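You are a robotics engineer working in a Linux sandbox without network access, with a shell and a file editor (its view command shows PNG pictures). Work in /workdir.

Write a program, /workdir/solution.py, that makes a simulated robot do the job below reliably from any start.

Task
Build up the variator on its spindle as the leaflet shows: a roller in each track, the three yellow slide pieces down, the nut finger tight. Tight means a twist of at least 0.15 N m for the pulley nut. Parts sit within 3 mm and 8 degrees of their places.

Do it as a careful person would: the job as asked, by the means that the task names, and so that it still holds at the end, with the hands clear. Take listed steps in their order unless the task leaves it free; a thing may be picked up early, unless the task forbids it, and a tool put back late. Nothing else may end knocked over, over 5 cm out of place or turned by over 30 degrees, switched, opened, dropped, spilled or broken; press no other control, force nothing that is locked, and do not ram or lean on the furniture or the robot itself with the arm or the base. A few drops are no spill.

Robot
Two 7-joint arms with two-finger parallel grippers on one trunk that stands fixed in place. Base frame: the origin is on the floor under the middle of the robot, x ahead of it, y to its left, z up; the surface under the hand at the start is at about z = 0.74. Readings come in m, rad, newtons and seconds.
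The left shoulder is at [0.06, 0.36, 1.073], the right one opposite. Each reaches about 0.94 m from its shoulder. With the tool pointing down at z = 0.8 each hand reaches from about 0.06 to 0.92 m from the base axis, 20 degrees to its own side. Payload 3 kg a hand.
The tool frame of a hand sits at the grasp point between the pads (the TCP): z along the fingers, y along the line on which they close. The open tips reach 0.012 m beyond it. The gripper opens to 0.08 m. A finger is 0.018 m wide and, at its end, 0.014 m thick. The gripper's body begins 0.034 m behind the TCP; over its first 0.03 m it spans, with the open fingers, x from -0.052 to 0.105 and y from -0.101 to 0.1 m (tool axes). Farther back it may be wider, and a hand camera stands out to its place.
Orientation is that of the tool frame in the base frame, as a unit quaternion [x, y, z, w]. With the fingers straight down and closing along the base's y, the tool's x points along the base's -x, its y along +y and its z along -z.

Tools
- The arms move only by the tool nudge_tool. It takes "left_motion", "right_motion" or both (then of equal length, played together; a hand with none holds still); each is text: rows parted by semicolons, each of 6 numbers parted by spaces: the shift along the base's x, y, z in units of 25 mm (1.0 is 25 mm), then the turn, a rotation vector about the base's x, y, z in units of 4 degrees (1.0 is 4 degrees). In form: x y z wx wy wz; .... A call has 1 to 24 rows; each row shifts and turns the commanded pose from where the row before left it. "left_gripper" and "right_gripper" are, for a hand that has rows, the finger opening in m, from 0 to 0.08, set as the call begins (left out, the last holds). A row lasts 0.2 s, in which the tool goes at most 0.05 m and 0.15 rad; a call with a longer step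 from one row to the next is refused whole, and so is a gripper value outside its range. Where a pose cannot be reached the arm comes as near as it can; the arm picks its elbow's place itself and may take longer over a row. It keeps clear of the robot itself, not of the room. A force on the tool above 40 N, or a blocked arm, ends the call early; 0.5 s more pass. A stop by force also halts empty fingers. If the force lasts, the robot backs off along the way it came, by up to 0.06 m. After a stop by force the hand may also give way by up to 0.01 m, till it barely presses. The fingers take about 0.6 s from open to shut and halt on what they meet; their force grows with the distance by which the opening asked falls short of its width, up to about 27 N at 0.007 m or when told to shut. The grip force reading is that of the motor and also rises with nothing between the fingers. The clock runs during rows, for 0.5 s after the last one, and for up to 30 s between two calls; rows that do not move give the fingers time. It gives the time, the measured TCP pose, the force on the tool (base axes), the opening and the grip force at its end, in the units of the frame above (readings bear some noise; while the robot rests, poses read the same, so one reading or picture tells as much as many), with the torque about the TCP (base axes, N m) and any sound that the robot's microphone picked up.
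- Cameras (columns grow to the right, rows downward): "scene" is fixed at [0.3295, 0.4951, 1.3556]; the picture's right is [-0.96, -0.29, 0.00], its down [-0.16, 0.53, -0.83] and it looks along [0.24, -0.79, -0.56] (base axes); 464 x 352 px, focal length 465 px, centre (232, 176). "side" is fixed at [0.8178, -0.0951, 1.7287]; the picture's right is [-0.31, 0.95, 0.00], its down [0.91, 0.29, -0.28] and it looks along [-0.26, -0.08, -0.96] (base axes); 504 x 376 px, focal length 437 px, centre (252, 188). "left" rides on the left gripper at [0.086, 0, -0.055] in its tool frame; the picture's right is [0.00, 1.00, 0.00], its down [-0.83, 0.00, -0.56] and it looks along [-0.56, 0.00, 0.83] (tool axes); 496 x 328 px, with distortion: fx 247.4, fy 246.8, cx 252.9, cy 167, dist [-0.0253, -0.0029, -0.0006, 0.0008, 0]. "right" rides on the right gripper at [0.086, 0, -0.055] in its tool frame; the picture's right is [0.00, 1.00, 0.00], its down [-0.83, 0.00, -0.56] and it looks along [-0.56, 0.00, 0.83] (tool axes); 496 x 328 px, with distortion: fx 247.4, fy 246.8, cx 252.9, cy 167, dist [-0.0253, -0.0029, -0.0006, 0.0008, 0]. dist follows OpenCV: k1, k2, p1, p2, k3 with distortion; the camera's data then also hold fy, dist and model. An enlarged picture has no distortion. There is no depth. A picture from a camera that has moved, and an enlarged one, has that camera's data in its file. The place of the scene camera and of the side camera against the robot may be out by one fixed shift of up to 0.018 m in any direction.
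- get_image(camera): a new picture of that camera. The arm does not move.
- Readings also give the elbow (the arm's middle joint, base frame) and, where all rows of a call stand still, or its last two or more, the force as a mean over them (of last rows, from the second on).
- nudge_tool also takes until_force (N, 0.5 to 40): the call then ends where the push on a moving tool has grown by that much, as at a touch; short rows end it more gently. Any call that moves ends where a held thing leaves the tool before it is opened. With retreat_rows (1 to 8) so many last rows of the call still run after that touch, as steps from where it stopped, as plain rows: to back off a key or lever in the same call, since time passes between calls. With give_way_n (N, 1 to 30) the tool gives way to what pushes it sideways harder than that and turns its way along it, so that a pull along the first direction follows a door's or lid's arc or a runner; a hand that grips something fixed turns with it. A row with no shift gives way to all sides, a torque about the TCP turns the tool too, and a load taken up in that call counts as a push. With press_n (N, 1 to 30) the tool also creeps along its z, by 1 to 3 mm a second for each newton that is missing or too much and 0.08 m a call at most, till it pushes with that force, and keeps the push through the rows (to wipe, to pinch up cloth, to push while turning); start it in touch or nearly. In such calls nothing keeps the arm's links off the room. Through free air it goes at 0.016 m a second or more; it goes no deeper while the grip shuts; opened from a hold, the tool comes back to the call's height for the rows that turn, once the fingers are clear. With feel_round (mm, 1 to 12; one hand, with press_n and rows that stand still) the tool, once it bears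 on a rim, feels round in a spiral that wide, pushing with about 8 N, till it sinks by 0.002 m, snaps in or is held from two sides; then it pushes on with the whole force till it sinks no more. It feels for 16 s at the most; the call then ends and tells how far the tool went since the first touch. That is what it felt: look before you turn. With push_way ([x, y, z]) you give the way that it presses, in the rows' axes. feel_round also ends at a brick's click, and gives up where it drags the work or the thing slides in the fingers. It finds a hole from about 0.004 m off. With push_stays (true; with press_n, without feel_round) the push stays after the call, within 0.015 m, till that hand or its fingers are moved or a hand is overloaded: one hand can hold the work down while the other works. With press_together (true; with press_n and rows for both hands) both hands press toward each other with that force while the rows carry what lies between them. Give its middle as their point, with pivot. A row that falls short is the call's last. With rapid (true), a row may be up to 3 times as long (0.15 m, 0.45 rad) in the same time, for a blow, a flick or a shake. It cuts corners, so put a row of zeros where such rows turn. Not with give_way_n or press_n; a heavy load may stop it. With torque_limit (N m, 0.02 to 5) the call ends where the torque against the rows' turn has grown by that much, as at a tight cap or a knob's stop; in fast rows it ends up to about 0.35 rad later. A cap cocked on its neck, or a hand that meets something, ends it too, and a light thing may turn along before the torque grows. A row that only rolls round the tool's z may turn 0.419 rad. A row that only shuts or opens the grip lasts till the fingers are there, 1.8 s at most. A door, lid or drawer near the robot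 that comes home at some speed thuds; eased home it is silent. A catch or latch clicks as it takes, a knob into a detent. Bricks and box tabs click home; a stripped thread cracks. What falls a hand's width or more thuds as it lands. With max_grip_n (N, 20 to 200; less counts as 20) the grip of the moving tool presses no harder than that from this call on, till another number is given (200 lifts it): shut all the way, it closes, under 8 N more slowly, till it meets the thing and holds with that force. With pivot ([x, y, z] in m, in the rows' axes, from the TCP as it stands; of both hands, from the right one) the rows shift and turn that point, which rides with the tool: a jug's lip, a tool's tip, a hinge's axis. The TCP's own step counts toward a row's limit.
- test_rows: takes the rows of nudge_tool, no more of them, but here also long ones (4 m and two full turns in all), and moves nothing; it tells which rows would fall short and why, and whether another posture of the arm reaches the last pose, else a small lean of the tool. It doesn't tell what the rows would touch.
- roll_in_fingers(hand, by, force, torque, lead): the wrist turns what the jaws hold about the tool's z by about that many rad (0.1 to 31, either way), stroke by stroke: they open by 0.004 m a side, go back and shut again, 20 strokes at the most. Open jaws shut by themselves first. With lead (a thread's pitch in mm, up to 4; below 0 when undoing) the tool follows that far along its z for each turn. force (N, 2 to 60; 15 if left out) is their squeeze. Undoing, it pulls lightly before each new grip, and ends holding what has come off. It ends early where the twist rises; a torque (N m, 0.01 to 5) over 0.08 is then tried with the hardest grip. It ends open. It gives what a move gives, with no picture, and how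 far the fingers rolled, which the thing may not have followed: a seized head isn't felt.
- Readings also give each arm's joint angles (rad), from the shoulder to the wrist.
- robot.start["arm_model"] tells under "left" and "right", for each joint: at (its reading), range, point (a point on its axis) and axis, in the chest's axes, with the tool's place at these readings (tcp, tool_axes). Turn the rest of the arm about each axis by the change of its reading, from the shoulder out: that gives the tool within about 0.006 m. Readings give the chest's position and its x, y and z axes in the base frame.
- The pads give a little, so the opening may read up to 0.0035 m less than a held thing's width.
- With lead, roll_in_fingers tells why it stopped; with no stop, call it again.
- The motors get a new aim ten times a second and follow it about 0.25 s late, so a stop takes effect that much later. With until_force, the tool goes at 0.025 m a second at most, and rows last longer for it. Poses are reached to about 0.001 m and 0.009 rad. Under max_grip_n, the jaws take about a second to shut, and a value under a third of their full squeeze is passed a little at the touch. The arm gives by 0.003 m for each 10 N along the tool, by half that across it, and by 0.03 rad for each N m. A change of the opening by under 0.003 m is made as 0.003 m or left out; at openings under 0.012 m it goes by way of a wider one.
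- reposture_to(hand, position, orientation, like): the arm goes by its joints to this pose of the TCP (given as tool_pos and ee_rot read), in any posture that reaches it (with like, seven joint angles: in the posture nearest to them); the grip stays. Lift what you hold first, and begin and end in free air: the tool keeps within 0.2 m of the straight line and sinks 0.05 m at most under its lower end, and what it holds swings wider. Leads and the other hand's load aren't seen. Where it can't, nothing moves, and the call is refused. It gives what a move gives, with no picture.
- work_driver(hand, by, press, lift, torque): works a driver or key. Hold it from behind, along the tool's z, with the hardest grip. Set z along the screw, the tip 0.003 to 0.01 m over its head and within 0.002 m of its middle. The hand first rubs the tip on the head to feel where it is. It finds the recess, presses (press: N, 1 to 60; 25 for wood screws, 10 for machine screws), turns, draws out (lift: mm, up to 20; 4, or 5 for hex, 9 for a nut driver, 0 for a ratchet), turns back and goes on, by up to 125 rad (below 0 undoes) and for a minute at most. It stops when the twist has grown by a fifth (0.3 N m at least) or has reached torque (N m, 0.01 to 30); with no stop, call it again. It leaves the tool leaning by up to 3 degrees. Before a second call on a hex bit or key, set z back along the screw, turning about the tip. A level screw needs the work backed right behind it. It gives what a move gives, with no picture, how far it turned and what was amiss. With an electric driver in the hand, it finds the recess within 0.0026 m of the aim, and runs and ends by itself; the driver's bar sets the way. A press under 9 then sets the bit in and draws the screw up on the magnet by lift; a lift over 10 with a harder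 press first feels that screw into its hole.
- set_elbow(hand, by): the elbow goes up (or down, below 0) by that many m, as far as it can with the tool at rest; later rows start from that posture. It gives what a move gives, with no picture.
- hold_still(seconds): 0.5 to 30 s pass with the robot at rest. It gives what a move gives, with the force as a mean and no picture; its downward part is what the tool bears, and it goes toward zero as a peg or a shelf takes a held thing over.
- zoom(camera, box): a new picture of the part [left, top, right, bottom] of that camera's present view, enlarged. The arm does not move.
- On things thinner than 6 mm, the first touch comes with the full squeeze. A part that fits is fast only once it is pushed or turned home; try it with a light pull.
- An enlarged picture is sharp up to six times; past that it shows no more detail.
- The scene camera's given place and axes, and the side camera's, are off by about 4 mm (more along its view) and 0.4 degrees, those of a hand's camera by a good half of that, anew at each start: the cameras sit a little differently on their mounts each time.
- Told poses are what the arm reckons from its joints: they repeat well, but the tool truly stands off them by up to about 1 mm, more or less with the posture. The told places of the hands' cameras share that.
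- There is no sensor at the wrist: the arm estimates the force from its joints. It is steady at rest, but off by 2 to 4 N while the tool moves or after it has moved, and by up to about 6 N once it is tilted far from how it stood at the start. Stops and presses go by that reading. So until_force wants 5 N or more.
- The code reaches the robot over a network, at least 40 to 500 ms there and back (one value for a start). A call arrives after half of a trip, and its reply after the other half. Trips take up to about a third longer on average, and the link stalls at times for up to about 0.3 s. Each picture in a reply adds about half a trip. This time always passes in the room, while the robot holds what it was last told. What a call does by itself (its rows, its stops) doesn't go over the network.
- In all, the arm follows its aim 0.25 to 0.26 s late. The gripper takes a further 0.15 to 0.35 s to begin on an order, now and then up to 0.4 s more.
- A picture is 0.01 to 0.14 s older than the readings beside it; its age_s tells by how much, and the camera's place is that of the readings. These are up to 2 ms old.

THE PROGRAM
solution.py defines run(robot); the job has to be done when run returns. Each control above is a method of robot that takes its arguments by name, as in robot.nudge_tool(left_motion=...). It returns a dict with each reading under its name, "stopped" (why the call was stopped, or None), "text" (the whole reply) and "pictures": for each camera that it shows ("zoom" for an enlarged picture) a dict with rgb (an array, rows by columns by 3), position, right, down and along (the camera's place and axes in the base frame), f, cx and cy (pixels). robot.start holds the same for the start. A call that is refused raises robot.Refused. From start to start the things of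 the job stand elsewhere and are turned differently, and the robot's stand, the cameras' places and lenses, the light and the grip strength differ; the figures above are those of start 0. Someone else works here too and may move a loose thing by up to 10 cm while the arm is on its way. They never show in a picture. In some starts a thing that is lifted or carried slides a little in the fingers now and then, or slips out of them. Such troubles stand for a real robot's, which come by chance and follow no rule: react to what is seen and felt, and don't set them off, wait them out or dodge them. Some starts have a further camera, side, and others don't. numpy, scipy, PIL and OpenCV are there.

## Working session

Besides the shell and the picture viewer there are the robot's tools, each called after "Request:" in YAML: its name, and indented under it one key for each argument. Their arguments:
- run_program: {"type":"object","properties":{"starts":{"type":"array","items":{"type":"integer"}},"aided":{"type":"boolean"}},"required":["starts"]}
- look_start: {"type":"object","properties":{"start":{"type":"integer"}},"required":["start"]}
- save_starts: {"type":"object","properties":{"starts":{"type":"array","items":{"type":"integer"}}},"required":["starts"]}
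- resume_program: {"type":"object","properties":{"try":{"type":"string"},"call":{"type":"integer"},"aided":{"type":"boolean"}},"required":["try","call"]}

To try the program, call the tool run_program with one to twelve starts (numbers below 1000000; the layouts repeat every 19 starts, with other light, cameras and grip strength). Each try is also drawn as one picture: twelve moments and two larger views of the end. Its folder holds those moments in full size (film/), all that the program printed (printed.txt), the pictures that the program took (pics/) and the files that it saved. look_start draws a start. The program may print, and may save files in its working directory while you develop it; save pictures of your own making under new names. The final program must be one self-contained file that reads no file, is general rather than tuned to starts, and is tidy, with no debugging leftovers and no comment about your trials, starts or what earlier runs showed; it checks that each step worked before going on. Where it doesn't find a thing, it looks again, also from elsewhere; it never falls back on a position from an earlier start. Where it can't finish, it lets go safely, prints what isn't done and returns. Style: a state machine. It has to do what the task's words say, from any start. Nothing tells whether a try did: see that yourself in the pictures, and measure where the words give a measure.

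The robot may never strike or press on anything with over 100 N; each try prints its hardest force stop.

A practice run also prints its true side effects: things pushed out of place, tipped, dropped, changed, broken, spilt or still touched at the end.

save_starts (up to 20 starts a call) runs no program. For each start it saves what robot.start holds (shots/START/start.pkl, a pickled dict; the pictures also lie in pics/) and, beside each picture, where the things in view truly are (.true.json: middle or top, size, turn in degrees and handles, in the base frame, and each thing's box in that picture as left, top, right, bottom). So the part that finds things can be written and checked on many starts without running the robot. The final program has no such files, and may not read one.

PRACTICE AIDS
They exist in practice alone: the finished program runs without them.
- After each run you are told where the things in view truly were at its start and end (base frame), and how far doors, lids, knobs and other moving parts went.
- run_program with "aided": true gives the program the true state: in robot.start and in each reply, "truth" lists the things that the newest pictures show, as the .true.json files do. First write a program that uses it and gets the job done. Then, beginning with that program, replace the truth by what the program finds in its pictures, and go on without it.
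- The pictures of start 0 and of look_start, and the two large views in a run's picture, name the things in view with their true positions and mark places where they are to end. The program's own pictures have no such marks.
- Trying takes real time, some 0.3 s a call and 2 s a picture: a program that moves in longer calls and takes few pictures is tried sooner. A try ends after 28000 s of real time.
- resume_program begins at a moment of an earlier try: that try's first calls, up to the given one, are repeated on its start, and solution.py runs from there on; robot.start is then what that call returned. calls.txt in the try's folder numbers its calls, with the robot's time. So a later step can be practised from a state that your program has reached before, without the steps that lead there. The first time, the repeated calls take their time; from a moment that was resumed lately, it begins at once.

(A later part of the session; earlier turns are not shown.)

```bash
cd /workdir/dev; cat p4_arm.py p5_bench.py
```

```text
# ---------------------------------------------------------------- the arm

WIDE_OPEN = 0.08
TOUCH = 8.0


class Setback(Exception):
    """A step did not go as it should; the text says what was seen or felt."""


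class Chain:
    """The joints of one arm. Its postures keep the elbow over the line from the shoulder to the wrist."""

    def __init__(self, start, side):
        model = start['arm_model'][side]
        chest = frame(start['chest position'], start['chest axes'])
        self.axes = unit(model['axis']) @ chest[:3, :3].T
        self.points = carry(chest, model['point'])
        self.tool = chest @ frame(model['tcp'], model['tool_axes'])
        self.angles = np.array(model['at'])
        self.low, self.high = (np.array(model['range']) + (0.08, -0.08)).T
        self.low[3] = 0.5
        self.shoulder = self.points[0]

    def forward(self, angles):
        """The tool poses for a stack of postures, and how each joint moves the tool there."""
        T = pose(np.zeros((len(angles), 3)))
        axes, points = [], []
        for axis, point, turn in zip(self.axes, self.points, (angles - self.angles).T):
            axes.append(T[:, :3, :3] @ axis)
            points.append(carry(T, point[None])[:, 0])
            T = T @ pose(point, np.outer(turn, axis)) @ pose(-point)
        T = T @ self.tool
        return T, np.concatenate([np.cross(axes, T[:, :3, 3] - points), axes], axis=2).transpose(1, 2, 0)

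    def solve(self, tools):
        """The postures for a stack of tool poses, and which of them the arm can take."""
        offset = tools[:, :3, 3] - 0.2 * tools[:, :3, 2] - self.shoulder
        bearing = np.arctan2(offset[:, 1], offset[:, 0])
        angles = np.tile([0, 0.4, 0, 2.0, 0, 0.8, 0], (len(tools), 1))
        angles[:, 0], angles[:, 2] = np.maximum(bearing, 0), np.minimum(bearing, 0)
        angles[:, 6] = bearing - yaw_of(tools @ DOWN)
        for _ in range(20):
            reached, jacobian = self.forward(angles)
            jacobian[:, :, 2] = 0
            miss = difference(reached, tools)
            across = np.swapaxes(jacobian, 1, 2)
            step = (across @ np.linalg.solve(jacobian @ across + 1e-5 * np.eye(6), miss[..., None]))[..., 0]
            angles += step / np.maximum(1, np.abs(step).max(1, keepdims=True) / 0.3)
        middle = (self.low[6] + self.high[6]) / 2
        angles[:, 6] = wrapped(angles[:, 6] - middle) + middle
        within = np.all((angles > self.low) & (angles < self.high), axis=1) & (np.abs(angles[:, 4]) < 1.4)
        return angles, within & (np.abs(miss).max(1) < 0.3 * MM)


class Arm:
    """One arm with its gripper and its camera."""

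    def __init__(self, robot, side):
        self.robot, self.side = robot, side
        self.reading = robot.start
        self.aim = self.tool
        self.held_gap = None
        self.chain = Chain(robot.start, side)
        self.mount_error, self.mat_tint = np.eye(4), None
        self.lens = View(robot.start['pictures'][side], self.mount_error)
        self.mount = inverse(self.tool) @ self.lens.told
        self.mount_samples = 1

    @property
    def tool(self):
        turn = Rotation.from_quat(self.reading[self.side + '_ee_rot']).as_rotvec()
        return pose(self.reading[self.side + '_tool_pos'], turn)

    @property
    def gap(self):
        return self.reading[self.side + '_finger_gap']

    @property
    def angles(self):
        return np.array(self.reading[self.side + '_joint angles'])

    def call(self, control, aim=None, **arguments):
        """Gives an order that leaves the tool at aim, if it runs to its end; tells why it stopped, or None."""
        try:
            self.reading = getattr(self.robot, control)(**arguments)
        except self.robot.Refused as refusal:
            raise Setback(f'{control} was refused: {refusal}') from refusal
        stop = self.reading['stopped']
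        short = any('out of reach' in key for key in self.reading)
        self.aim = self.tool if stop or short or aim is None else aim
        if self.held_gap and (self.gap < self.held_gap - 5 * MM or 'left the tool' in (stop or '')):
            self.held_gap = None
            raise Setback('the part left the fingers')
        return stop

    def play(self, path, opening=None, **options):
        """Runs through a list of tool poses; tells why it stopped early, or None."""
        if opening is not None:
            options[self.side + '_gripper'] = round(float(np.clip(opening, 0, WIDE_OPEN)), 4)
        for first in range(0, len(path), 24):
            poses = np.array([self.aim] + list(path[first:first + 24]))
            steps = difference(poses[:-1], poses[1:]) / np.repeat([0.025, 4 * DEG], 3)
            options[self.side + '_motion'] = '; '.join(' '.join(f'{value:.4f}' for value in step) for step in steps)
            stop = self.call('nudge_tool', poses[-1], **options)
            if stop:
                return stop
        return None

    def line(self, target, stride):
        step = difference(self.aim, target)
        count = int(np.ceil(max(np.linalg.norm(step[:3]) / stride, np.linalg.norm(step[3:]) / 0.06, 1)))
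        return [stepped(self.aim, step * (k + 1) / count) for k in range(count)]

    def expect(self, target, stop):
        miss = difference(self.tool, target)
        if stop or np.linalg.norm(miss[:3]) > 5 * MM or np.linalg.norm(miss[3:]) > 3 * DEG:
            raise Setback(stop or f'the hand ended {np.linalg.norm(miss[:3]) / MM:.0f} mm from its aim')

    def move(self, target, stride=15 * MM):
        """Goes straight through free air."""
        self.expect(target, self.play(self.line(target, stride)))

    def swing(self, target, angles):
        """Goes by the joints through free air."""
        turn = Rotation.from_matrix(target[:3, :3]).as_quat()
        self.expect(target, self.call('reposture_to', target, hand=self.side, position=target[:3, 3].tolist(),
                                      orientation=turn.tolist(), like=angles.tolist()))

    def creep(self, target):
        """Goes slowly, up to the target or to a touch that a second try confirms; tells whether it touched."""
        for _ in range(4):
            before, path = self.tool, self.line(target, 2 * MM)
            if not self.play(path[1:-5:2] + path[-5:], until_force=TOUCH):
                return False
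            if apart(self.tool, before) < 1.5 * MM or apart(self.tool, target) < 3 * MM:
                break
        return True

    def settle(self, target, point):
        """Nudges the tool sideways till a point that rides with it reads right, against the joints' friction."""
        for _ in range(3):
            miss = (carry(target, point) - carry(self.tool, point)) * (1, 1, 0)
            if np.linalg.norm(miss) < 0.5 * MM:
                break
            self.move(pose(0.6 * miss) @ self.aim)

    def open_to(self, opening):
        """Moves the fingers alone; tells why they were stopped, or None."""
        self.held_gap = None
        return self.play([self.aim], opening)

    def view_from(self, picture):
        view = View(picture, self.mount_error, self.mat_tint)
        view.tool = view.told @ inverse(self.mount)
        view.screens = [(FINGER, view.tool @ pose(turn=turn * UP) @ pose(self.gap / 2 * Y)) for turn in (0, np.pi)]
        return view

    def look(self):
        return self.view_from(self.robot.get_image(camera=self.side)['pictures'][self.side])

    def zoom(self, box):
        reply = self.robot.zoom(camera=self.side, box=[int(round(side)) for side in box])
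        return self.view_from(reply['pictures']['zoom'])

    def look_at(self, points, margin=4 * MM):
        """An enlarged picture that holds these points."""
        lens = self.lens
        lens.told = self.tool @ self.mount
        lens.correct(self.mount_error)
        pixels = lens.project(points).reshape(-1, 2)
        size = np.array([lens.width, lens.height], float)
        extent = np.ptp(pixels, axis=0) + 2 * margin * lens.pixels_per_m(np.reshape(points, (-1, 3)).mean(0))
        half = size * np.clip(np.max(extent / size), 1 / 6, 0.9) / 2
        middle = np.clip((pixels.min(0) + pixels.max(0)) / 2, half, size - half)
        return self.zoom(np.r_[middle - half, middle + half])

    def look_over(self):
        """Six enlarged pictures that cover the view down to the fingertips."""
        width, height = self.lens.width, self.lens.height
        return [self.zoom([left * width, top * height, (left + 0.4) * width, (top + 0.4) * height])
                for top in (0, 0.31) for left in (0, 0.3, 0.6)]

    def learn_mount(self, view):
        """Averages the camera's told place on the hand over the pictures, as single readings are rounded."""
        self.mount_samples += 1
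        self.mount = stepped(self.mount, difference(self.mount, inverse(self.tool) @ view.told) / self.mount_samples)


# ---------------------------------------------------------------- the bench

Board = namedtuple('Board', 'pose half_width')
BOARD_LEAN = 33 * DEG
BOARD_HEIGHT = 0.28
LITTER_HEIGHT = 10 * MM
SPINDLE_HEIGHT = 88 * MM
BERTH = 3 * MM
BRINK = 10 * MM
FAR = 15 * MM


def disc(radius):
    return cv2.getStructuringElement(cv2.MORPH_ELLIPSE, (2 * radius + 1, 2 * radius + 1))


def distance_to(mask):
    return cv2.distanceTransform(np.uint8(~mask), cv2.DIST_L2, 5) * MM


class Bench:
    """The fixture, the parts and what else stands about; its maps have cells of 1 mm, with rows along y."""
    CELLS = (660, 840)

    def __init__(self, fixture):
        self.fixture = fixture
        self.table = fixture[2, 3]
        self.corner = np.r_[fixture[:2, 3] - (0.32, 0.42), self.table]
        self.parts, self.forgotten = [], []
        self.boards = []
        self.wall = -np.inf
        self.top = np.ones(self.CELLS[::-1], bool)
        self.litter = np.ones(self.CELLS[::-1])
        self.free = self.litter

    def places(self, cells):
        cells = np.asarray(cells, float)
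        return self.corner + np.concatenate([cells, 0 * cells[..., :1]], axis=-1) * MM

    def read(self, chart, points):
        cells = np.clip(np.round((points[..., :2] - self.corner[:2]) / MM).astype(int), 0, np.subtract(self.CELLS, 1))
        return chart[cells[..., 1], cells[..., 0]]

    def chart(self, views):
        """The paints in these pictures, laid out on the table."""
        chart = np.full(self.CELLS[::-1], UNSEEN, np.uint8)
        for view in views:
            lens = np.array([[view.focal[0], 0, view.centre[0]], [0, view.focal[1], view.centre[1]], [0, 0, 1]])
            to_pixels = lens @ view.T[:3, :3].T @ np.c_[MM * X, MM * Y, self.corner - view.eye]
            piece = cv2.warpPerspective(view.paints, to_pixels, self.CELLS, borderValue=UNSEEN,
                                        flags=cv2.INTER_NEAREST | cv2.WARP_INVERSE_MAP)
            chart = np.where(piece == UNSEEN, chart, piece)
        return chart

    def shadow(self, eye, points, margin=3):
        """The cells that a thing with these corners hides from the eye."""
        rays = points - eye
        cells = ((eye + rays * ((self.table - eye[2]) / rays[:, 2:]))[:, :2] - self.corner[:2]) / MM
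        mask = np.zeros(self.CELLS[::-1], np.uint8)
        cv2.fillConvexPoly(mask, cv2.convexHull(np.int32(np.round(cells))), 1)
        return cv2.dilate(mask, disc(margin)) > 0

    def explained(self, eye):
        """For each paint, the cells in which the things known so far show it to the eye."""
        beyond = distance_to(~self.top) < BRINK
        for board in self.boards:
            face = [(height * np.tan(BOARD_LEAN), side * board.half_width, height)
                    for height in (0, 0.15) for side in (-1, 1)]
            beyond = beyond | self.shadow(eye, carry(board.pose, face))
        cells = {GREY: beyond.copy(), GREEN: beyond.copy(), GOLD: beyond.copy()}
        shaft = np.linalg.norm(FIXTURE.corners[:, :2], axis=1) < 10 * MM
        base = FIXTURE.corners[:, 2] < 15 * MM
        for which in (shaft, base, ~shaft & ~base):
            cells[GREY] |= self.shadow(eye, carry(self.fixture, FIXTURE.corners[which]))
        for part in self.parts:
            corners = part.kind.shape.corners
            cells[GREY] |= self.shadow(eye, carry(part.pose, corners))
            core = self.shadow(eye, carry(part.pose, corners[np.linalg.norm(corners[:, :2], axis=1) < 17 * MM]))
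            if part.kind is ROLLER:
                cells[GREEN] |= core
            if part.kind in (SHEAVE, SLIDE, NUT) or part.kind is ROLLER and not part.seated:
                cells[GOLD] |= core
        return cells

    def patches(self, chart, eye):
        """The patches of paint that nothing known explains: their places and the kinds they may be, big ones first."""
        left = {paint: np.uint8((chart == paint) & ~cells) for paint, cells in self.explained(eye).items()}
        width = distance_to(cv2.morphologyEx(left[GREY] | left[GOLD], cv2.MORPH_CLOSE, disc(9)) == 0)
        while width.max() > 28 * MM:
            cell = np.unravel_index(np.argmax(width), width.shape)[::-1]
            yield self.places(cell), (SHEAVE, PLATE)
            cv2.circle(width, tuple(map(int, cell)), 70, 0, -1)
        for paint, kinds in ((GREEN, (ROLLER,)), (GOLD, (SLIDE, NUT)), (GREY, (BOSS, WASHER))):
            mask = cv2.morphologyEx(left[paint], cv2.MORPH_OPEN, disc(2 if paint == GOLD else 1))
            _, _, sizes, middles = cv2.connectedComponentsWithStats(cv2.morphologyEx(mask, cv2.MORPH_CLOSE, disc(3)))
            for area, middle in sorted(zip(sizes[:, cv2.CC_STAT_AREA], middles), key=lambda patch: -patch[0]):
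                if 50 < area < 1800:
                    yield self.places(middle), kinds
        if self.seated(PLATE):
            for ray in carry(self.fixture, ring(34 * MM, self.deck - self.table, 8)) - eye:
                yield eye + ray * (self.table - eye[2]) / ray[2], (WASHER,)

    def outline_table(self, charts):
        """Finds the top of the table, the wall beside it and the feet of the leaflets that stand on it."""
        bare = cv2.morphologyEx(np.uint8(np.any([chart == MAT for chart in charts], axis=0)), cv2.MORPH_OPEN, disc(4))
        _, labels, sizes, _ = cv2.connectedComponentsWithStats(bare)
        bare = (bare > 0) & (sizes[labels, cv2.CC_STAT_AREA] > 5000)
        rows, columns = np.nonzero(bare)
        self.wall = self.corner[1] + np.percentile(rows, 0.2) * MM
        top = np.zeros(bare.shape, np.uint8)
        cv2.fillConvexPoly(top, cv2.convexHull(np.int32(np.c_[columns, rows])), 1)
        rows = np.unique(rows)
        ends = self.places(np.c_[bare.shape[1] - np.argmax(bare[rows, ::-1], axis=1), rows])
        seen = np.any([chart != UNSEEN for chart in charts], axis=0)
        ends = ends[(ends[:, 0] > self.fixture[0, 3] + 0.08) & self.read(seen, ends + 10 * MM * X)]
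        self.boards, open_ends = [], np.ones(len(ends), bool)
        while len(self.boards) < 3 and open_ends.sum() > 50:
            board, on_it = self.straightest(ends, open_ends)
            if on_it.sum() < 50:
                break
            self.boards.append(board)
            open_ends &= ~on_it
            foot = carry(board.pose, rectangle(0, 0.3, -board.half_width, board.half_width, 0))
            cv2.fillConvexPoly(top, np.int32((foot - self.corner)[:, :2] / MM), 0)
        self.top = top > 0

    @staticmethod
    def straightest(ends, open_ends):
        """The longest straight stretch among the far ends of the mat that no mat shows behind."""
        best = (None, np.zeros(len(ends), bool))
        for yaw in np.arange(-25, 25.1, 0.5) * DEG:
            depth = ends[:, 0] * np.cos(yaw) + ends[:, 1] * np.sin(yaw)
            bins = np.round(depth[open_ends] / (2 * MM))
            values, counts = np.unique(bins, return_counts=True)
            foot = np.mean(depth[open_ends][np.abs(bins - values[np.argmax(counts)]) <= 1])
            near = open_ends & (np.abs(depth - foot) < 2 * MM)
            stretch = np.cumsum(depth > foot + 6 * MM)
            near &= stretch == np.argmax(np.bincount(stretch, near))
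            if near.sum() > best[1].sum():
                first, last = ends[near][[0, -1]]
                best = Board(upright(*(first + last) / 2, yaw), np.linalg.norm(last - first) / 2), near
        return best

    def note_litter(self, sights):
        """Maps the low things that are no parts, and how far each cell is from them and from the table's edge."""
        charts = [chart for chart, _ in sights]
        bare = np.any([chart == MAT for chart in charts], axis=0)
        other = np.any([(chart == WOOD) | (chart != UNSEEN) & ~self.explained(eye)[GREY]
                        for chart, eye in sights], axis=0)
        litter = cv2.morphologyEx(np.uint8(other & ~bare & self.top), cv2.MORPH_OPEN, disc(2)) > 0
        seen = np.any([chart != UNSEEN for chart in charts], axis=0)
        self.litter = distance_to(litter)
        self.free = distance_to(litter | ~self.top | ~seen)

    def seated(self, kind):
        return [part for part in self.parts if part.seated and part.kind is kind]

    def loose(self, kind=None):
        return [part for part in self.parts if not part.seated and kind in (None, part.kind)]

    def missing(self, kind):
        return sum(part.kind is kind and (part.seated or part.score > BEYOND_DOUBT) for part in self.parts) < kind.count

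    def possible(self, part):
        """Whether a part can be there: over the table, and not run through by the spindle."""
        points = carry(part.pose, part.kind.skin)
        pierced = (self.off_spindle(points) < 3 * MM) & (points[:, 2] < self.table + SPINDLE_HEIGHT)
        return not pierced.any() and self.read(distance_to(~self.top), part.middle) >= BRINK

    def forget(self, parts):
        self.forgotten += parts
        self.parts = [part for part in self.parts if part not in parts]

    def add(self, part):
        """Notes a part with its former failures; of two in one place, or one too many, the less sure one goes."""
        for former in self.forgotten:
            if former.kind is part.kind and np.linalg.norm(former.middle - part.middle) < 5 * MM:
                part.missed, part.rechecks = former.missed, former.rechecks
        part.score *= 0.85 ** len(part.missed)
        twins = [other for other in self.parts if (other.kind is part.kind or not other.seated)
                 and np.linalg.norm(other.middle - part.middle) < 12 * MM]
        if part.score < SURE / 2 or any(twin.seated or twin.score >= part.score for twin in twins):
            return
        self.parts = [other for other in self.parts if other not in twins] + [part]
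        if len(self.loose(part.kind) + self.seated(part.kind)) > part.kind.count:
            self.parts.remove(min(self.loose(part.kind), key=lambda other: other.score))

    def due(self):
        """The kind of part that the leaflet asks for next, or None."""
        return next((kind for kind in STEPS if len(self.seated(kind)) < kind.count), None)

    def off_spindle(self, point):
        return np.linalg.norm(point[..., :2] - self.fixture[:2, 3], axis=-1)

    def on_variator(self, part):
        return not part.on_table and self.off_spindle(part.middle) < 55 * MM

    @property
    def deck(self):
        """The height on which a thing comes to lie that falls on the variator as it is now."""
        return self.table + (64.5 if self.seated(PLATE) else 47 if self.seated(SHEAVE) else 25) * MM

    def levels(self, eye, place):
        """The heights on which a thing may lie that the eye sees in front of this place on the table."""
        over_deck = eye + (place - eye) * (self.deck + 8 * MM - eye[2]) / (place[2] - eye[2])
        return [self.table] + [self.deck] * bool(self.off_spindle(over_deck) < 60 * MM)

    def floor(self, part):
        """The height down to which the fingertips can go beside a part."""
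        return self.table + (PLATE.seat[1] + 3) * MM * bool(self.seated(PLATE) and self.on_variator(part))

    def seats(self, kind):
        """The poses in which a part of this kind would sit right; the leaflet has one guide rib toward the robot."""
        sheave = self.seated(SHEAVE)
        centre = sheave[0].pose if sheave and kind.seat[0] else self.fixture
        first = (yaw_of(sheave[0].pose) if sheave else np.pi) + (30 * DEG if kind is ROLLER else 0)
        count = {ROLLER: 6, SHEAVE: 3, PLATE: 3, SLIDE: 3}.get(kind, 12)
        return np.array([upright(*centre[:2, 3], self.fixture[2, 3] + kind.seat[1] * MM, first + 2 * np.pi * k / count)
                         @ pose(kind.seat[0] * MM * X) for k in range(count)])

    def free_seats(self, part):
        others = [other for other in self.parts if other.kind is part.kind and other is not part]
        seats = self.seats(part.kind)
        return seats[[all(np.linalg.norm(seat[:2, 3] - other.pose[:2, 3]) > 12 * MM for other in others)
                      for seat in seats]]

    def own_seat(self, part):
        """The seat that is nearest to a part."""
        seats = self.seats(part.kind)
        return seats[np.argmin(np.linalg.norm(seats[:, :3, 3] - part.pose[:3, 3], axis=1))]

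    def nearly_seated(self, part):
        kind, seat = part.kind, self.own_seat(part)
        miss = part.middle - carry(seat, kind.shape.middle)
        turned = max(kind.askew(part.pose), kind.twist(part.pose, seat))
        return np.linalg.norm(miss[:2]) < 6 * MM and abs(miss[2]) < 14 * MM and turned < 25 * DEG

    def hulls(self, parts):
        return [(FIXTURE_HULL, self.fixture)] + [(part.kind.hull, part.pose) for part in parts]

    def obstacles(self, without=None):
        return self.hulls([part for part in self.parts if part is not without])

    def obstacles_at_its_turn(self, part):
        """What will stand about when this part is due, with the variator as high as it gets."""
        later = STEPS[STEPS.index(part.kind):]
        others = [other for other in self.loose() if other is not part and other.kind in later]
        return self.hulls(others) + [(VARIATOR_HULL, self.fixture)] * (later[0] not in (BOSS, SHEAVE))

    def clearance(self, points, hulls, far=FAR):
        """For each set of points in a stack: its least distance from hulls, leaflets and wall, up to far."""
        points = np.float32(points)
        x, y, z = np.ascontiguousarray(np.moveaxis(points, -1, 0))
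        least = np.minimum(y - np.float32(self.wall + BERTH), far)
        for board in self.boards:
            depth, side, height = np.moveaxis(carry(np.float32(inverse(board.pose)), points), -1, 0)
            ahead = height * np.float32(np.sin(BOARD_LEAN)) - depth * np.float32(np.cos(BOARD_LEAN)) - BERTH
            outside = [ahead, np.abs(side) - np.float32(board.half_width), height - BOARD_HEIGHT]
            least = np.minimum(least, np.linalg.norm(np.maximum(outside, 0), axis=0))
        for hull, place in hulls:
            corners = np.float32(carry(place, hull.corners))
            low, high = corners.min(0) - far, corners.max(0) + far
            near = (z < high[2]) & (x > low[0]) & (x < high[0]) & (y > low[1]) & (y < high[1])
            if near.any():
                least[near] = np.minimum(least[near], hull.distance(carry(np.float32(inverse(place)), points[near])))
        return least.min(axis=-1)

    def litter_clearance(self, points):
        above = np.maximum(points[..., 2] - self.table - LITTER_HEIGHT, 0)
        return np.hypot(self.read(self.litter, points), above).min(axis=-1)
```

```bash
cd /workdir/dev; cat p6_planner.py; cat /tmp/a6.py; cat /tmp/a4.py
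```

```text
# ---------------------------------------------------------------- choosing grasps, places, viewpoints and routes

Grasp = namedtuple('Grasp', 'cost part pose tool hover width opening direct')
HOVER = 62 * MM
SPARE = 10 * MM
MARGIN = 14 * MM
EASY = 25
DETOUR = 45
PITCHES = np.arange(-35, 51, 5) * DEG
SKEWS = np.array([0, -14, 14, -28, 28]) * DEG
SHIFTS = np.array([0, -5, 5]) * MM
LIFTS = np.array([0, 15, 30, 50, 75, 100, 130, 170, 220]) * MM
YAWS = np.arange(0, 360, 15) * DEG
NOTHING = np.zeros((0, 3))


def lacking(value, enough):
    """By how many mm a distance falls short."""
    return np.maximum(enough - value / MM, 0)


class Planner:
    """Weighs the ways in which the hand can do a thing; costs are in points, and lower is better."""

    def __init__(self, arm, bench):
        self.arm, self.bench, self.chain = arm, bench, arm.chain

    def room(self, tools, gap, hulls, load=NOTHING, aloft=False):
        """The hand's least distance from everything; the table counts for its tips and its load only when aloft."""
        bench, rooms = self.bench, []
        for some in np.array_split(tools, 1 + len(tools) // 200):
            low, high = carry(some, np.concatenate([both_fingers(FINGER_SKIN, gap), load])), carry(some, ARM_SKIN)
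            floor = high[..., 2].min(1) - bench.table - BERTH
            if aloft:
                floor = np.minimum(floor, low[..., 2].min(1) - bench.table) - LITTER_HEIGHT
            rooms.append(np.min([bench.clearance(low, hulls), bench.clearance(high, hulls, FAR + 2 * MM) - 2 * MM,
                                 floor], axis=0))
        return np.concatenate(rooms)

    def sight(self, tools, point, hulls):
        """How far the line from the camera to a point passes from everything."""
        rays = (tools @ self.arm.mount)[:, :3, 3] - point
        return self.bench.clearance(point + unit(rays)[:, None] * np.arange(16, 130, 4)[:, None] * MM, hulls)

    def workable(self, tools, hovers=None):
        """The postures at these poses, and whether the arm can come straight to each, from above as a rule."""
        angles, fine = self.chain.solve(np.concatenate([tools, raised(tools, HOVER) if hovers is None else hovers]))
        low, high = np.split(angles, 2)
        wrist_flips = (low[:, 5] * high[:, 5] < 0.005) & (np.maximum(np.abs(low[:, 4]), np.abs(high[:, 4])) > 0.7)
        return low, np.logical_and(*np.split(fine, 2)) & (np.abs(high - low).max(1) < 0.7) & ~wrist_flips

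    def rate(self, part, poses, tools, grip, hulls, direct, spare=SPARE):
        """The possible ones among these grasps of a part, each with its cost."""
        bench, width = self.bench, grip.width * MM
        tips = both_fingers(TIP_SKIN, width + spare)
        lift = np.maximum(bench.floor(part) + 0.3 * MM - carry(tools, tips)[..., 2].min(1), 0)
        tools = raised(tools, lift)
        hovers = backed(tools, HOVER) if part.on_table else raised(tools, HOVER)
        fine = lift <= max(grip.bite - grip.least, 0) * MM
        fine &= bench.clearance(carry(tools, np.concatenate([tips, both_fingers(TIP_SKIN, width)])), hulls) > 0.8 * MM
        if fine.any():
            fine[fine] = self.workable(tools[fine], hovers[fine])[1]
        if not fine.any():
            return []
        poses, tools, hovers = poses[fine], tools[fine], hovers[fine]
        room = self.room(tools, width + spare, hulls)
        cost = 0.5 * lacking(room, 10) ** 2 + 8 * lacking(bench.litter_clearance(carry(tools, tips)), 3)
        cost += 0.3 * tilt_of(tools @ DOWN) / DEG + 30 * np.abs(tools[:, 2, 1]) + DETOUR * (not direct)
        cost += lacking(self.sight(hovers, part.middle, hulls), 8)
        cost += 2 * np.abs(self.chain.solve(tools)[0] - self.arm.angles).max(1)
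        for missed in part.missed:
            cost += 25 * (np.linalg.norm(difference(tools, missed) / np.repeat([10 * MM, 25 * DEG], 3), axis=1) < 1)
        return [Grasp(cost[k], part, poses[k], tools[k], hovers[k], width, width + spare, direct)
                for k in np.flatnonzero(room > 0.8 * MM)]

    def direct_grasps(self, part, hulls):
        """The grasps with which the part can be fitted at once."""
        kind, grip = part.kind, part.kind.grips[0]
        if kind.askew(part.pose) > 40 * DEG:
            return []
        place = np.multiply(grip.centre, MM) + (TIP - grip.bite * MM) * UP
        holds = np.array([frame(place, [np.cross(UP, axis), axis, -UP]) for axis in grip.axes])
        if kind.seat[0]:
            holds = np.array([hold for hold in holds if self.chain.solve(self.bench.free_seats(part) @ hold)[1].any()])
        if not len(holds):
            return []
        twins = [np.eye(4)]
        if kind is ROLLER:
            twins = [pose(turn=yaw * UP) @ pose(turn=roll * DEG * Y)
                     for yaw in (0, np.pi) for roll in range(-30, 31, 10)]
        poses = np.repeat(kind.plainest(part.pose) @ np.array(twins), len(holds), axis=0)
        return self.rate(part, poses, poses @ np.tile(holds, (len(twins), 1, 1)), grip, hulls, True)

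    def fetching_grasps(self, part, hulls, tight=False):
        """The best grasps for setting a part down elsewhere; tight ones open less, askew or off its middle."""
        kind, place, grasps = part.kind, part.kind.plainest(part.pose), []
        grips = kind.grips[1:] if kind is ROLLER or kind is NUT and kind.askew(place) > 40 * DEG else kind.grips
        pitches = PITCHES[np.abs(PITCHES) < 31 * DEG] if kind in (SHEAVE, PLATE) else PITCHES
        for grip, skew in itertools.product(grips, SKEWS if tight else [0]):
            offsets = itertools.product(SHIFTS, (grip.bite, grip.least + 0.5)) if tight else [(0, grip.bite - 0.5)]
            ways = np.concatenate([pose(turn=np.outer(pitches, Y)) @ pose((shift, 0, bite * MM - TIP))
                                   for shift, bite in offsets])
            centre, tools = carry(place, np.multiply(grip.centre, MM)), []
            for axis in np.array(grip.axes) @ (upright(0, 0, 0, skew) @ place)[:3, :3].T:
                if abs(axis[2]) < (0.45 if tight else 0.15) and not (skew and len(grip.axes) > 6):
                    up = unit(UP - axis[2] * axis)
                    tools += list(frame(centre, [np.cross(up, axis), axis, -up]) @ ways)
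            if tools:
                across = np.ptp(carry(place, kind.shape.corners) @ tools[0][:3, 1]) / MM if skew else grip.width
                poses = np.tile(place, (len(tools), 1, 1))
                grasps += self.rate(part, poses, np.array(tools), grip._replace(width=across), hulls, False,
                                    SPARE / 2 if tight else SPARE)
        rated = []
        for grasp in sorted(grasps, key=lambda grasp: grasp.cost)[:60 if tight else 300]:
            held = inverse(grasp.tool) @ place
            setting = min(self.settings(part, held)[1][0], DETOUR if tight else np.inf)
            off_middle = abs(carry(held, kind.shape.middle)[0]) / MM
            rated.append(grasp._replace(cost=grasp.cost + setting + tight * off_middle))
        return [grasp for grasp in rated if np.isfinite(grasp.cost)]

    def best_grasp(self, parts, fetch=False, at_its_turn=False):
        """The cheapest grasp of any of these parts, or None; with fetch, one for setting it aside."""
        hulls = self.bench.obstacles_at_its_turn if at_its_turn else self.bench.obstacles
        grasps = [] if fetch else [grasp for part in parts for grasp in self.direct_grasps(part, hulls(part))]
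        if all(grasp.cost > DETOUR for grasp in grasps):
            grasps += [grasp for part in parts for grasp in self.fetching_grasps(part, hulls(part))]
        if all(grasp.cost > DETOUR + EASY for grasp in grasps) and not at_its_turn:
            grasps += [grasp._replace(cost=grasp.cost + EASY)
                       for part in parts for grasp in self.fetching_grasps(part, hulls(part), tight=True)]
        return min(grasps, key=lambda grasp: grasp.cost, default=None)

    def settings(self, part, held, as_it_lay=False):
        """Tool poses that set a held part down at the origin, with their costs, best first.

        It is set upright; one that lies upside down is first laid on its side.
        """
        kind = part.kind
        up = (DOWN @ held)[:3, :3] @ part.pose[2, :3] if as_it_lay else kind.up(DOWN @ held)
        exact = np.clip(-np.arctan2(up[0], up[2]), PITCHES[0], PITCHES[-1])
        tools = pointing_down((0, 0, 0)) @ pose(turn=np.outer([exact] if as_it_lay else np.r_[PITCHES, exact], Y))
        low = np.concatenate([carry(held, kind.skin), TIP_SKIN])
        shift = -carry(tools @ held, kind.shape.middle[None])[:, 0]
        shift[:, 2] = np.maximum(-carry(tools, low)[..., 2].min(1), 7 * MM - carry(tools, PALM.corners)[..., 2].min(1))
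        tools = pose(shift) @ tools
        off, tipping = kind.askew(tools @ held) / DEG * (not as_it_lay), kind.tipping
        if kind.askew(part.pose) > 135 * DEG:
            off, tipping = np.maximum(off - 90, 0), min(tipping, 28)
        fall = carry(tools @ held, kind.skin)[..., 2].min(1)
        cost = np.where(off > tipping, np.inf, 0.8 * off + 0.2 * tilt_of(tools @ DOWN) / DEG + 2 * fall / MM)
        order = np.argsort(cost)
        return tools[order], cost[order]

    def clear_spots(self, part, hulls, avoid):
        """Places on the table where a part may stand, the most promising ones first and well apart."""
        bench, radius = self.bench, min(part.kind.shape.radius, 55 * MM)
        spots = bench.places(np.mgrid[0:bench.CELLS[0]:10, 0:bench.CELLS[1]:10].reshape(2, -1).T)
        edge = bench.read(bench.free, spots) - radius
        round_about = bench.clearance(spots[:, None] + 2 * MM * UP, hulls, 0.1) - radius
        cost = lacking(edge, 25) + lacking(round_about, 35) + 0.5 * lacking(bench.off_spindle(spots), 150)
        cost += 0.3 * lacking(0.12 - np.abs(np.linalg.norm((spots - self.chain.shoulder)[:, :2], axis=1) - 0.53), 0)
        cost += 30 * np.linalg.norm(spots - part.middle, axis=1) + 0.3 * lacking(spots[:, 1] - bench.wall, 130)
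        cost[(edge < 2 * MM) | (round_about < 4 * MM)] = np.inf
        for spot in avoid:
            cost[np.linalg.norm((spots - spot)[:, :2], axis=1) < 30 * MM] = np.inf
        for _ in range(16):
            if np.isfinite(cost.min()):
                spot = spots[np.argmin(cost)]
                cost[np.linalg.norm(spots - spot, axis=1) < 35 * MM] = np.inf
                yield spot

    def putting_down(self, part, held, width, avoid, as_it_lay=False):
        """The tool pose that sets a held part where it can best be taken again, or None."""
        kind, bench, best = part.kind, self.bench, (np.inf, None)
        hulls, load = bench.obstacles(part), carry(held, kind.skin)
        settings, costs = self.settings(part, held, as_it_lay)
        count = min(3, np.isfinite(costs).sum())
        settings = (pose(turn=np.outer(YAWS, UP))[:, None] @ settings[:count]).reshape(-1, 4, 4)
        for spot in self.clear_spots(part, hulls, avoid) if count else []:
            tools = pose(spot) @ settings
            angles, fine = self.workable(tools)
            room = self.room(tools, width + SPARE, hulls)
            hand = carry(tools, np.concatenate([PALM.corners, both_fingers(TIP_SKIN, width + SPARE)]))
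            cost = np.tile(costs[:count], len(YAWS)) - costs[0] + np.abs(angles - self.arm.angles).max(1)
            cost += 0.3 * lacking(room, 12) ** 2 + 8 * lacking(bench.litter_clearance(hand), 5)
            cost[~fine | (room < 3 * MM)] = np.inf
            for k in np.argsort(cost)[:4]:
                if cost[k] < best[0] and self.corners(raised(tools[k], 30 * MM), hulls, load):
                    total = cost[k] + self.retaking(Part(kind, kind.at_rest(tools[k] @ held, bench.table)), part)
                    best = min(best, (total, tools[k]), key=lambda choice: choice[0])
            if best[0] < EASY:
                break
        return best[1] if best[1] is not None or as_it_lay else self.putting_down(part, held, width, avoid, True)

    def retaking(self, then, part):
        """How hard it will be to take a part again from where it then lies, beyond what the way it lies entails."""
        hulls = self.bench.obstacles(part) + self.bench.obstacles_at_its_turn(part)
        grasps = self.direct_grasps(then, hulls) or self.fetching_grasps(then, hulls)
        return min((grasp.cost for grasp in grasps), default=300) - 2 * DETOUR * (then.kind.askew(then.pose) > 1)

    def viewpoint(self, part, unlike=None):
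        """A tool pose with a clear view of a part, the present one if it will do; unlike is an eye to avoid."""
        point, hulls, mount = part.middle, self.bench.obstacles(part), self.arm.mount
        nearest = 0.13 + part.kind.shape.radius
        tools = [pointing_down((0, 0, 0), yaw, pitch * DEG) for yaw in YAWS[::2] for pitch in (-20, 0, 20)]
        tools = [pose(point - carry(tool @ mount, distance * Z)) @ tool
                 for tool in tools for distance in (nearest, nearest + 0.06)]
        tools = np.array([self.arm.aim] + tools)
        angles, fine = self.chain.solve(tools)
        cameras = tools @ mount
        x, y, z = np.einsum('nij,ni->jn', cameras[:, :3, :3], point - cameras[:, :3, 3])
        fine[0] = (abs(x[0]) < 0.6 * z[0] and abs(y[0] + 0.1 * z[0]) < 0.36 * z[0] and z[0] < nearest + 0.08)
        cost = 2 * lacking(self.sight(tools, point, hulls), 8) + 2 * np.abs(angles - self.arm.angles).max(1)
        cost[1:] += 5 + 0.1 * tilt_of(tools[1:] @ DOWN) / DEG + 50 * (z[1:] - nearest)
        if unlike is not None:
            cost += 60 * np.maximum(unit(cameras[:, :3, 3] - point) @ unit(unlike - point) - 0.8, 0) / 0.2
        for k in np.argsort(np.where(fine, cost, np.inf))[:fine.sum()]:
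            if k == 0 or self.room(tools[[k]], self.arm.gap, self.bench.obstacles(), aloft=True)[0] > MARGIN:
                return tools[k]
        raise Setback(f'there is no place from which to see the {part.kind.name}')

    def corners(self, end, hulls, load):
        """The poses over this one, or else over and beside it, that leave room to swing; with their postures."""
        gap = self.arm.gap
        for aside in np.vstack([np.zeros(3), ring(20 * MM, 0, 8), ring(40 * MM, 0, 8)]):
            tools = pose(aside) @ raised(end, LIFTS[1:] if aside.any() else LIFTS)
            angles, fine = self.chain.solve(tools)
            fine[0] |= np.allclose(tools[0], self.arm.aim)
            fine = np.logical_and.accumulate(fine) & (self.room(tools, gap, hulls, load, True) > MARGIN)
            ways = [pose(np.outer((0.3, 0.6), tool[:3, 3] - end[:3, 3])) @ end for tool in tools]
            found = [(tools[k], angles[k]) for k in np.flatnonzero(fine)
                     if not aside.any() or self.room(ways[k], gap, hulls, load, True).min() > 2 * MM]
            if found:
                return found
        return []

    def route(self, start, target, hulls, load):
        """The lowest clear way: straight up, over by the joints, straight down. Gives its two corners and a posture."""
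        pairs = itertools.product(self.corners(start, hulls, load), self.corners(target, hulls, load))
        for (first, leave), (second, arrive) in sorted(pairs, key=lambda pair: pair[0][0][2, 3] + pair[1][0][2, 3]):
            count = int(np.sum(np.abs(arrive - leave) * (0.7, 0.7, 0.5, 0.5, 0.3, 0.3, 0.12)) / (12 * MM)) + 3
            path = self.chain.forward(np.linspace(leave, arrive, count))[0]
            if self.room(path, self.arm.gap, hulls, load, True).min() > MARGIN - 1 * MM:
                return first, second, arrive
        return None
from dv import *
ims=[]
for t,name,T,score,ok,d in fits('045_start73'):
    if name=='nut rec' and round(t) in (1013,1058,1182,1190):
        v=mkview(d); 
        if round(t)!=1058 and score<0.25: continue
        U=pose((0.6925,-0.179,0.7533),(np.pi,0,0)) if round(t)==1058 else T
        pts=carry(U,NUT.shape.inside); px=np.round(v.project(pts[v.shows(pts)])).astype(int)
        print(round(t),round(score,2),'painted',round(v.painted(NUT.shape,U),2),np.bincount(v.paints[px[:,1],px[:,0]],minlength=5),np.percentile(v.tint()[px[:,1],px[:,0]]-v.mat_tint,[10,50,90],axis=0).round(2).tolist())
        ims.append(draw(v,[(NUT.shape,T)],1)); 
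        ims.append(np.uint8([(60,90,60),(150,150,150),(0,255,0),(0,220,255),(40,90,160)])[v.paints])
sheet([cv2.resize(i,None,fx=.6,fy=.6) for i in ims],4)
from dv import *
n=0
for r in sorted(glob.glob('/workdir/runs/0[34]*/fits.pkl')):
    run=r.split('/')[-2]
    if run=='040_start22': continue
    for t,name,T,score,ok,d in fits(run):
        if name.endswith('rec') and score>0.38:
            k=KIND[name]; low=carry(T,k.shape.corners)[:,2].min(); dist=np.linalg.norm(d['T'][:3,3]-T[:3,3])
            if (0.7402-low)/dist>0.022 or (k is NUT and k.askew(T)>1):
                v=mkview(d); m=carry(T,k.shape.middle)
                if m[2]>0.77: continue
                p=v.on_level(v.project(m),0.7402+np.ptp(k.shape.corners[:,2])*.65)[0]
                f,on=recognise(v,k,p,0.7402,0.7402,10*MM+k.shape.radius/5)
                print(run,round(t),k.name,round(score,2),round(k.askew(T)/DEG),(m*1000).round(),'->',round(f.score,2),round(k.askew(f.pose)/DEG),(carry(f.pose,k.shape.middle)*1000).round(),on)
```

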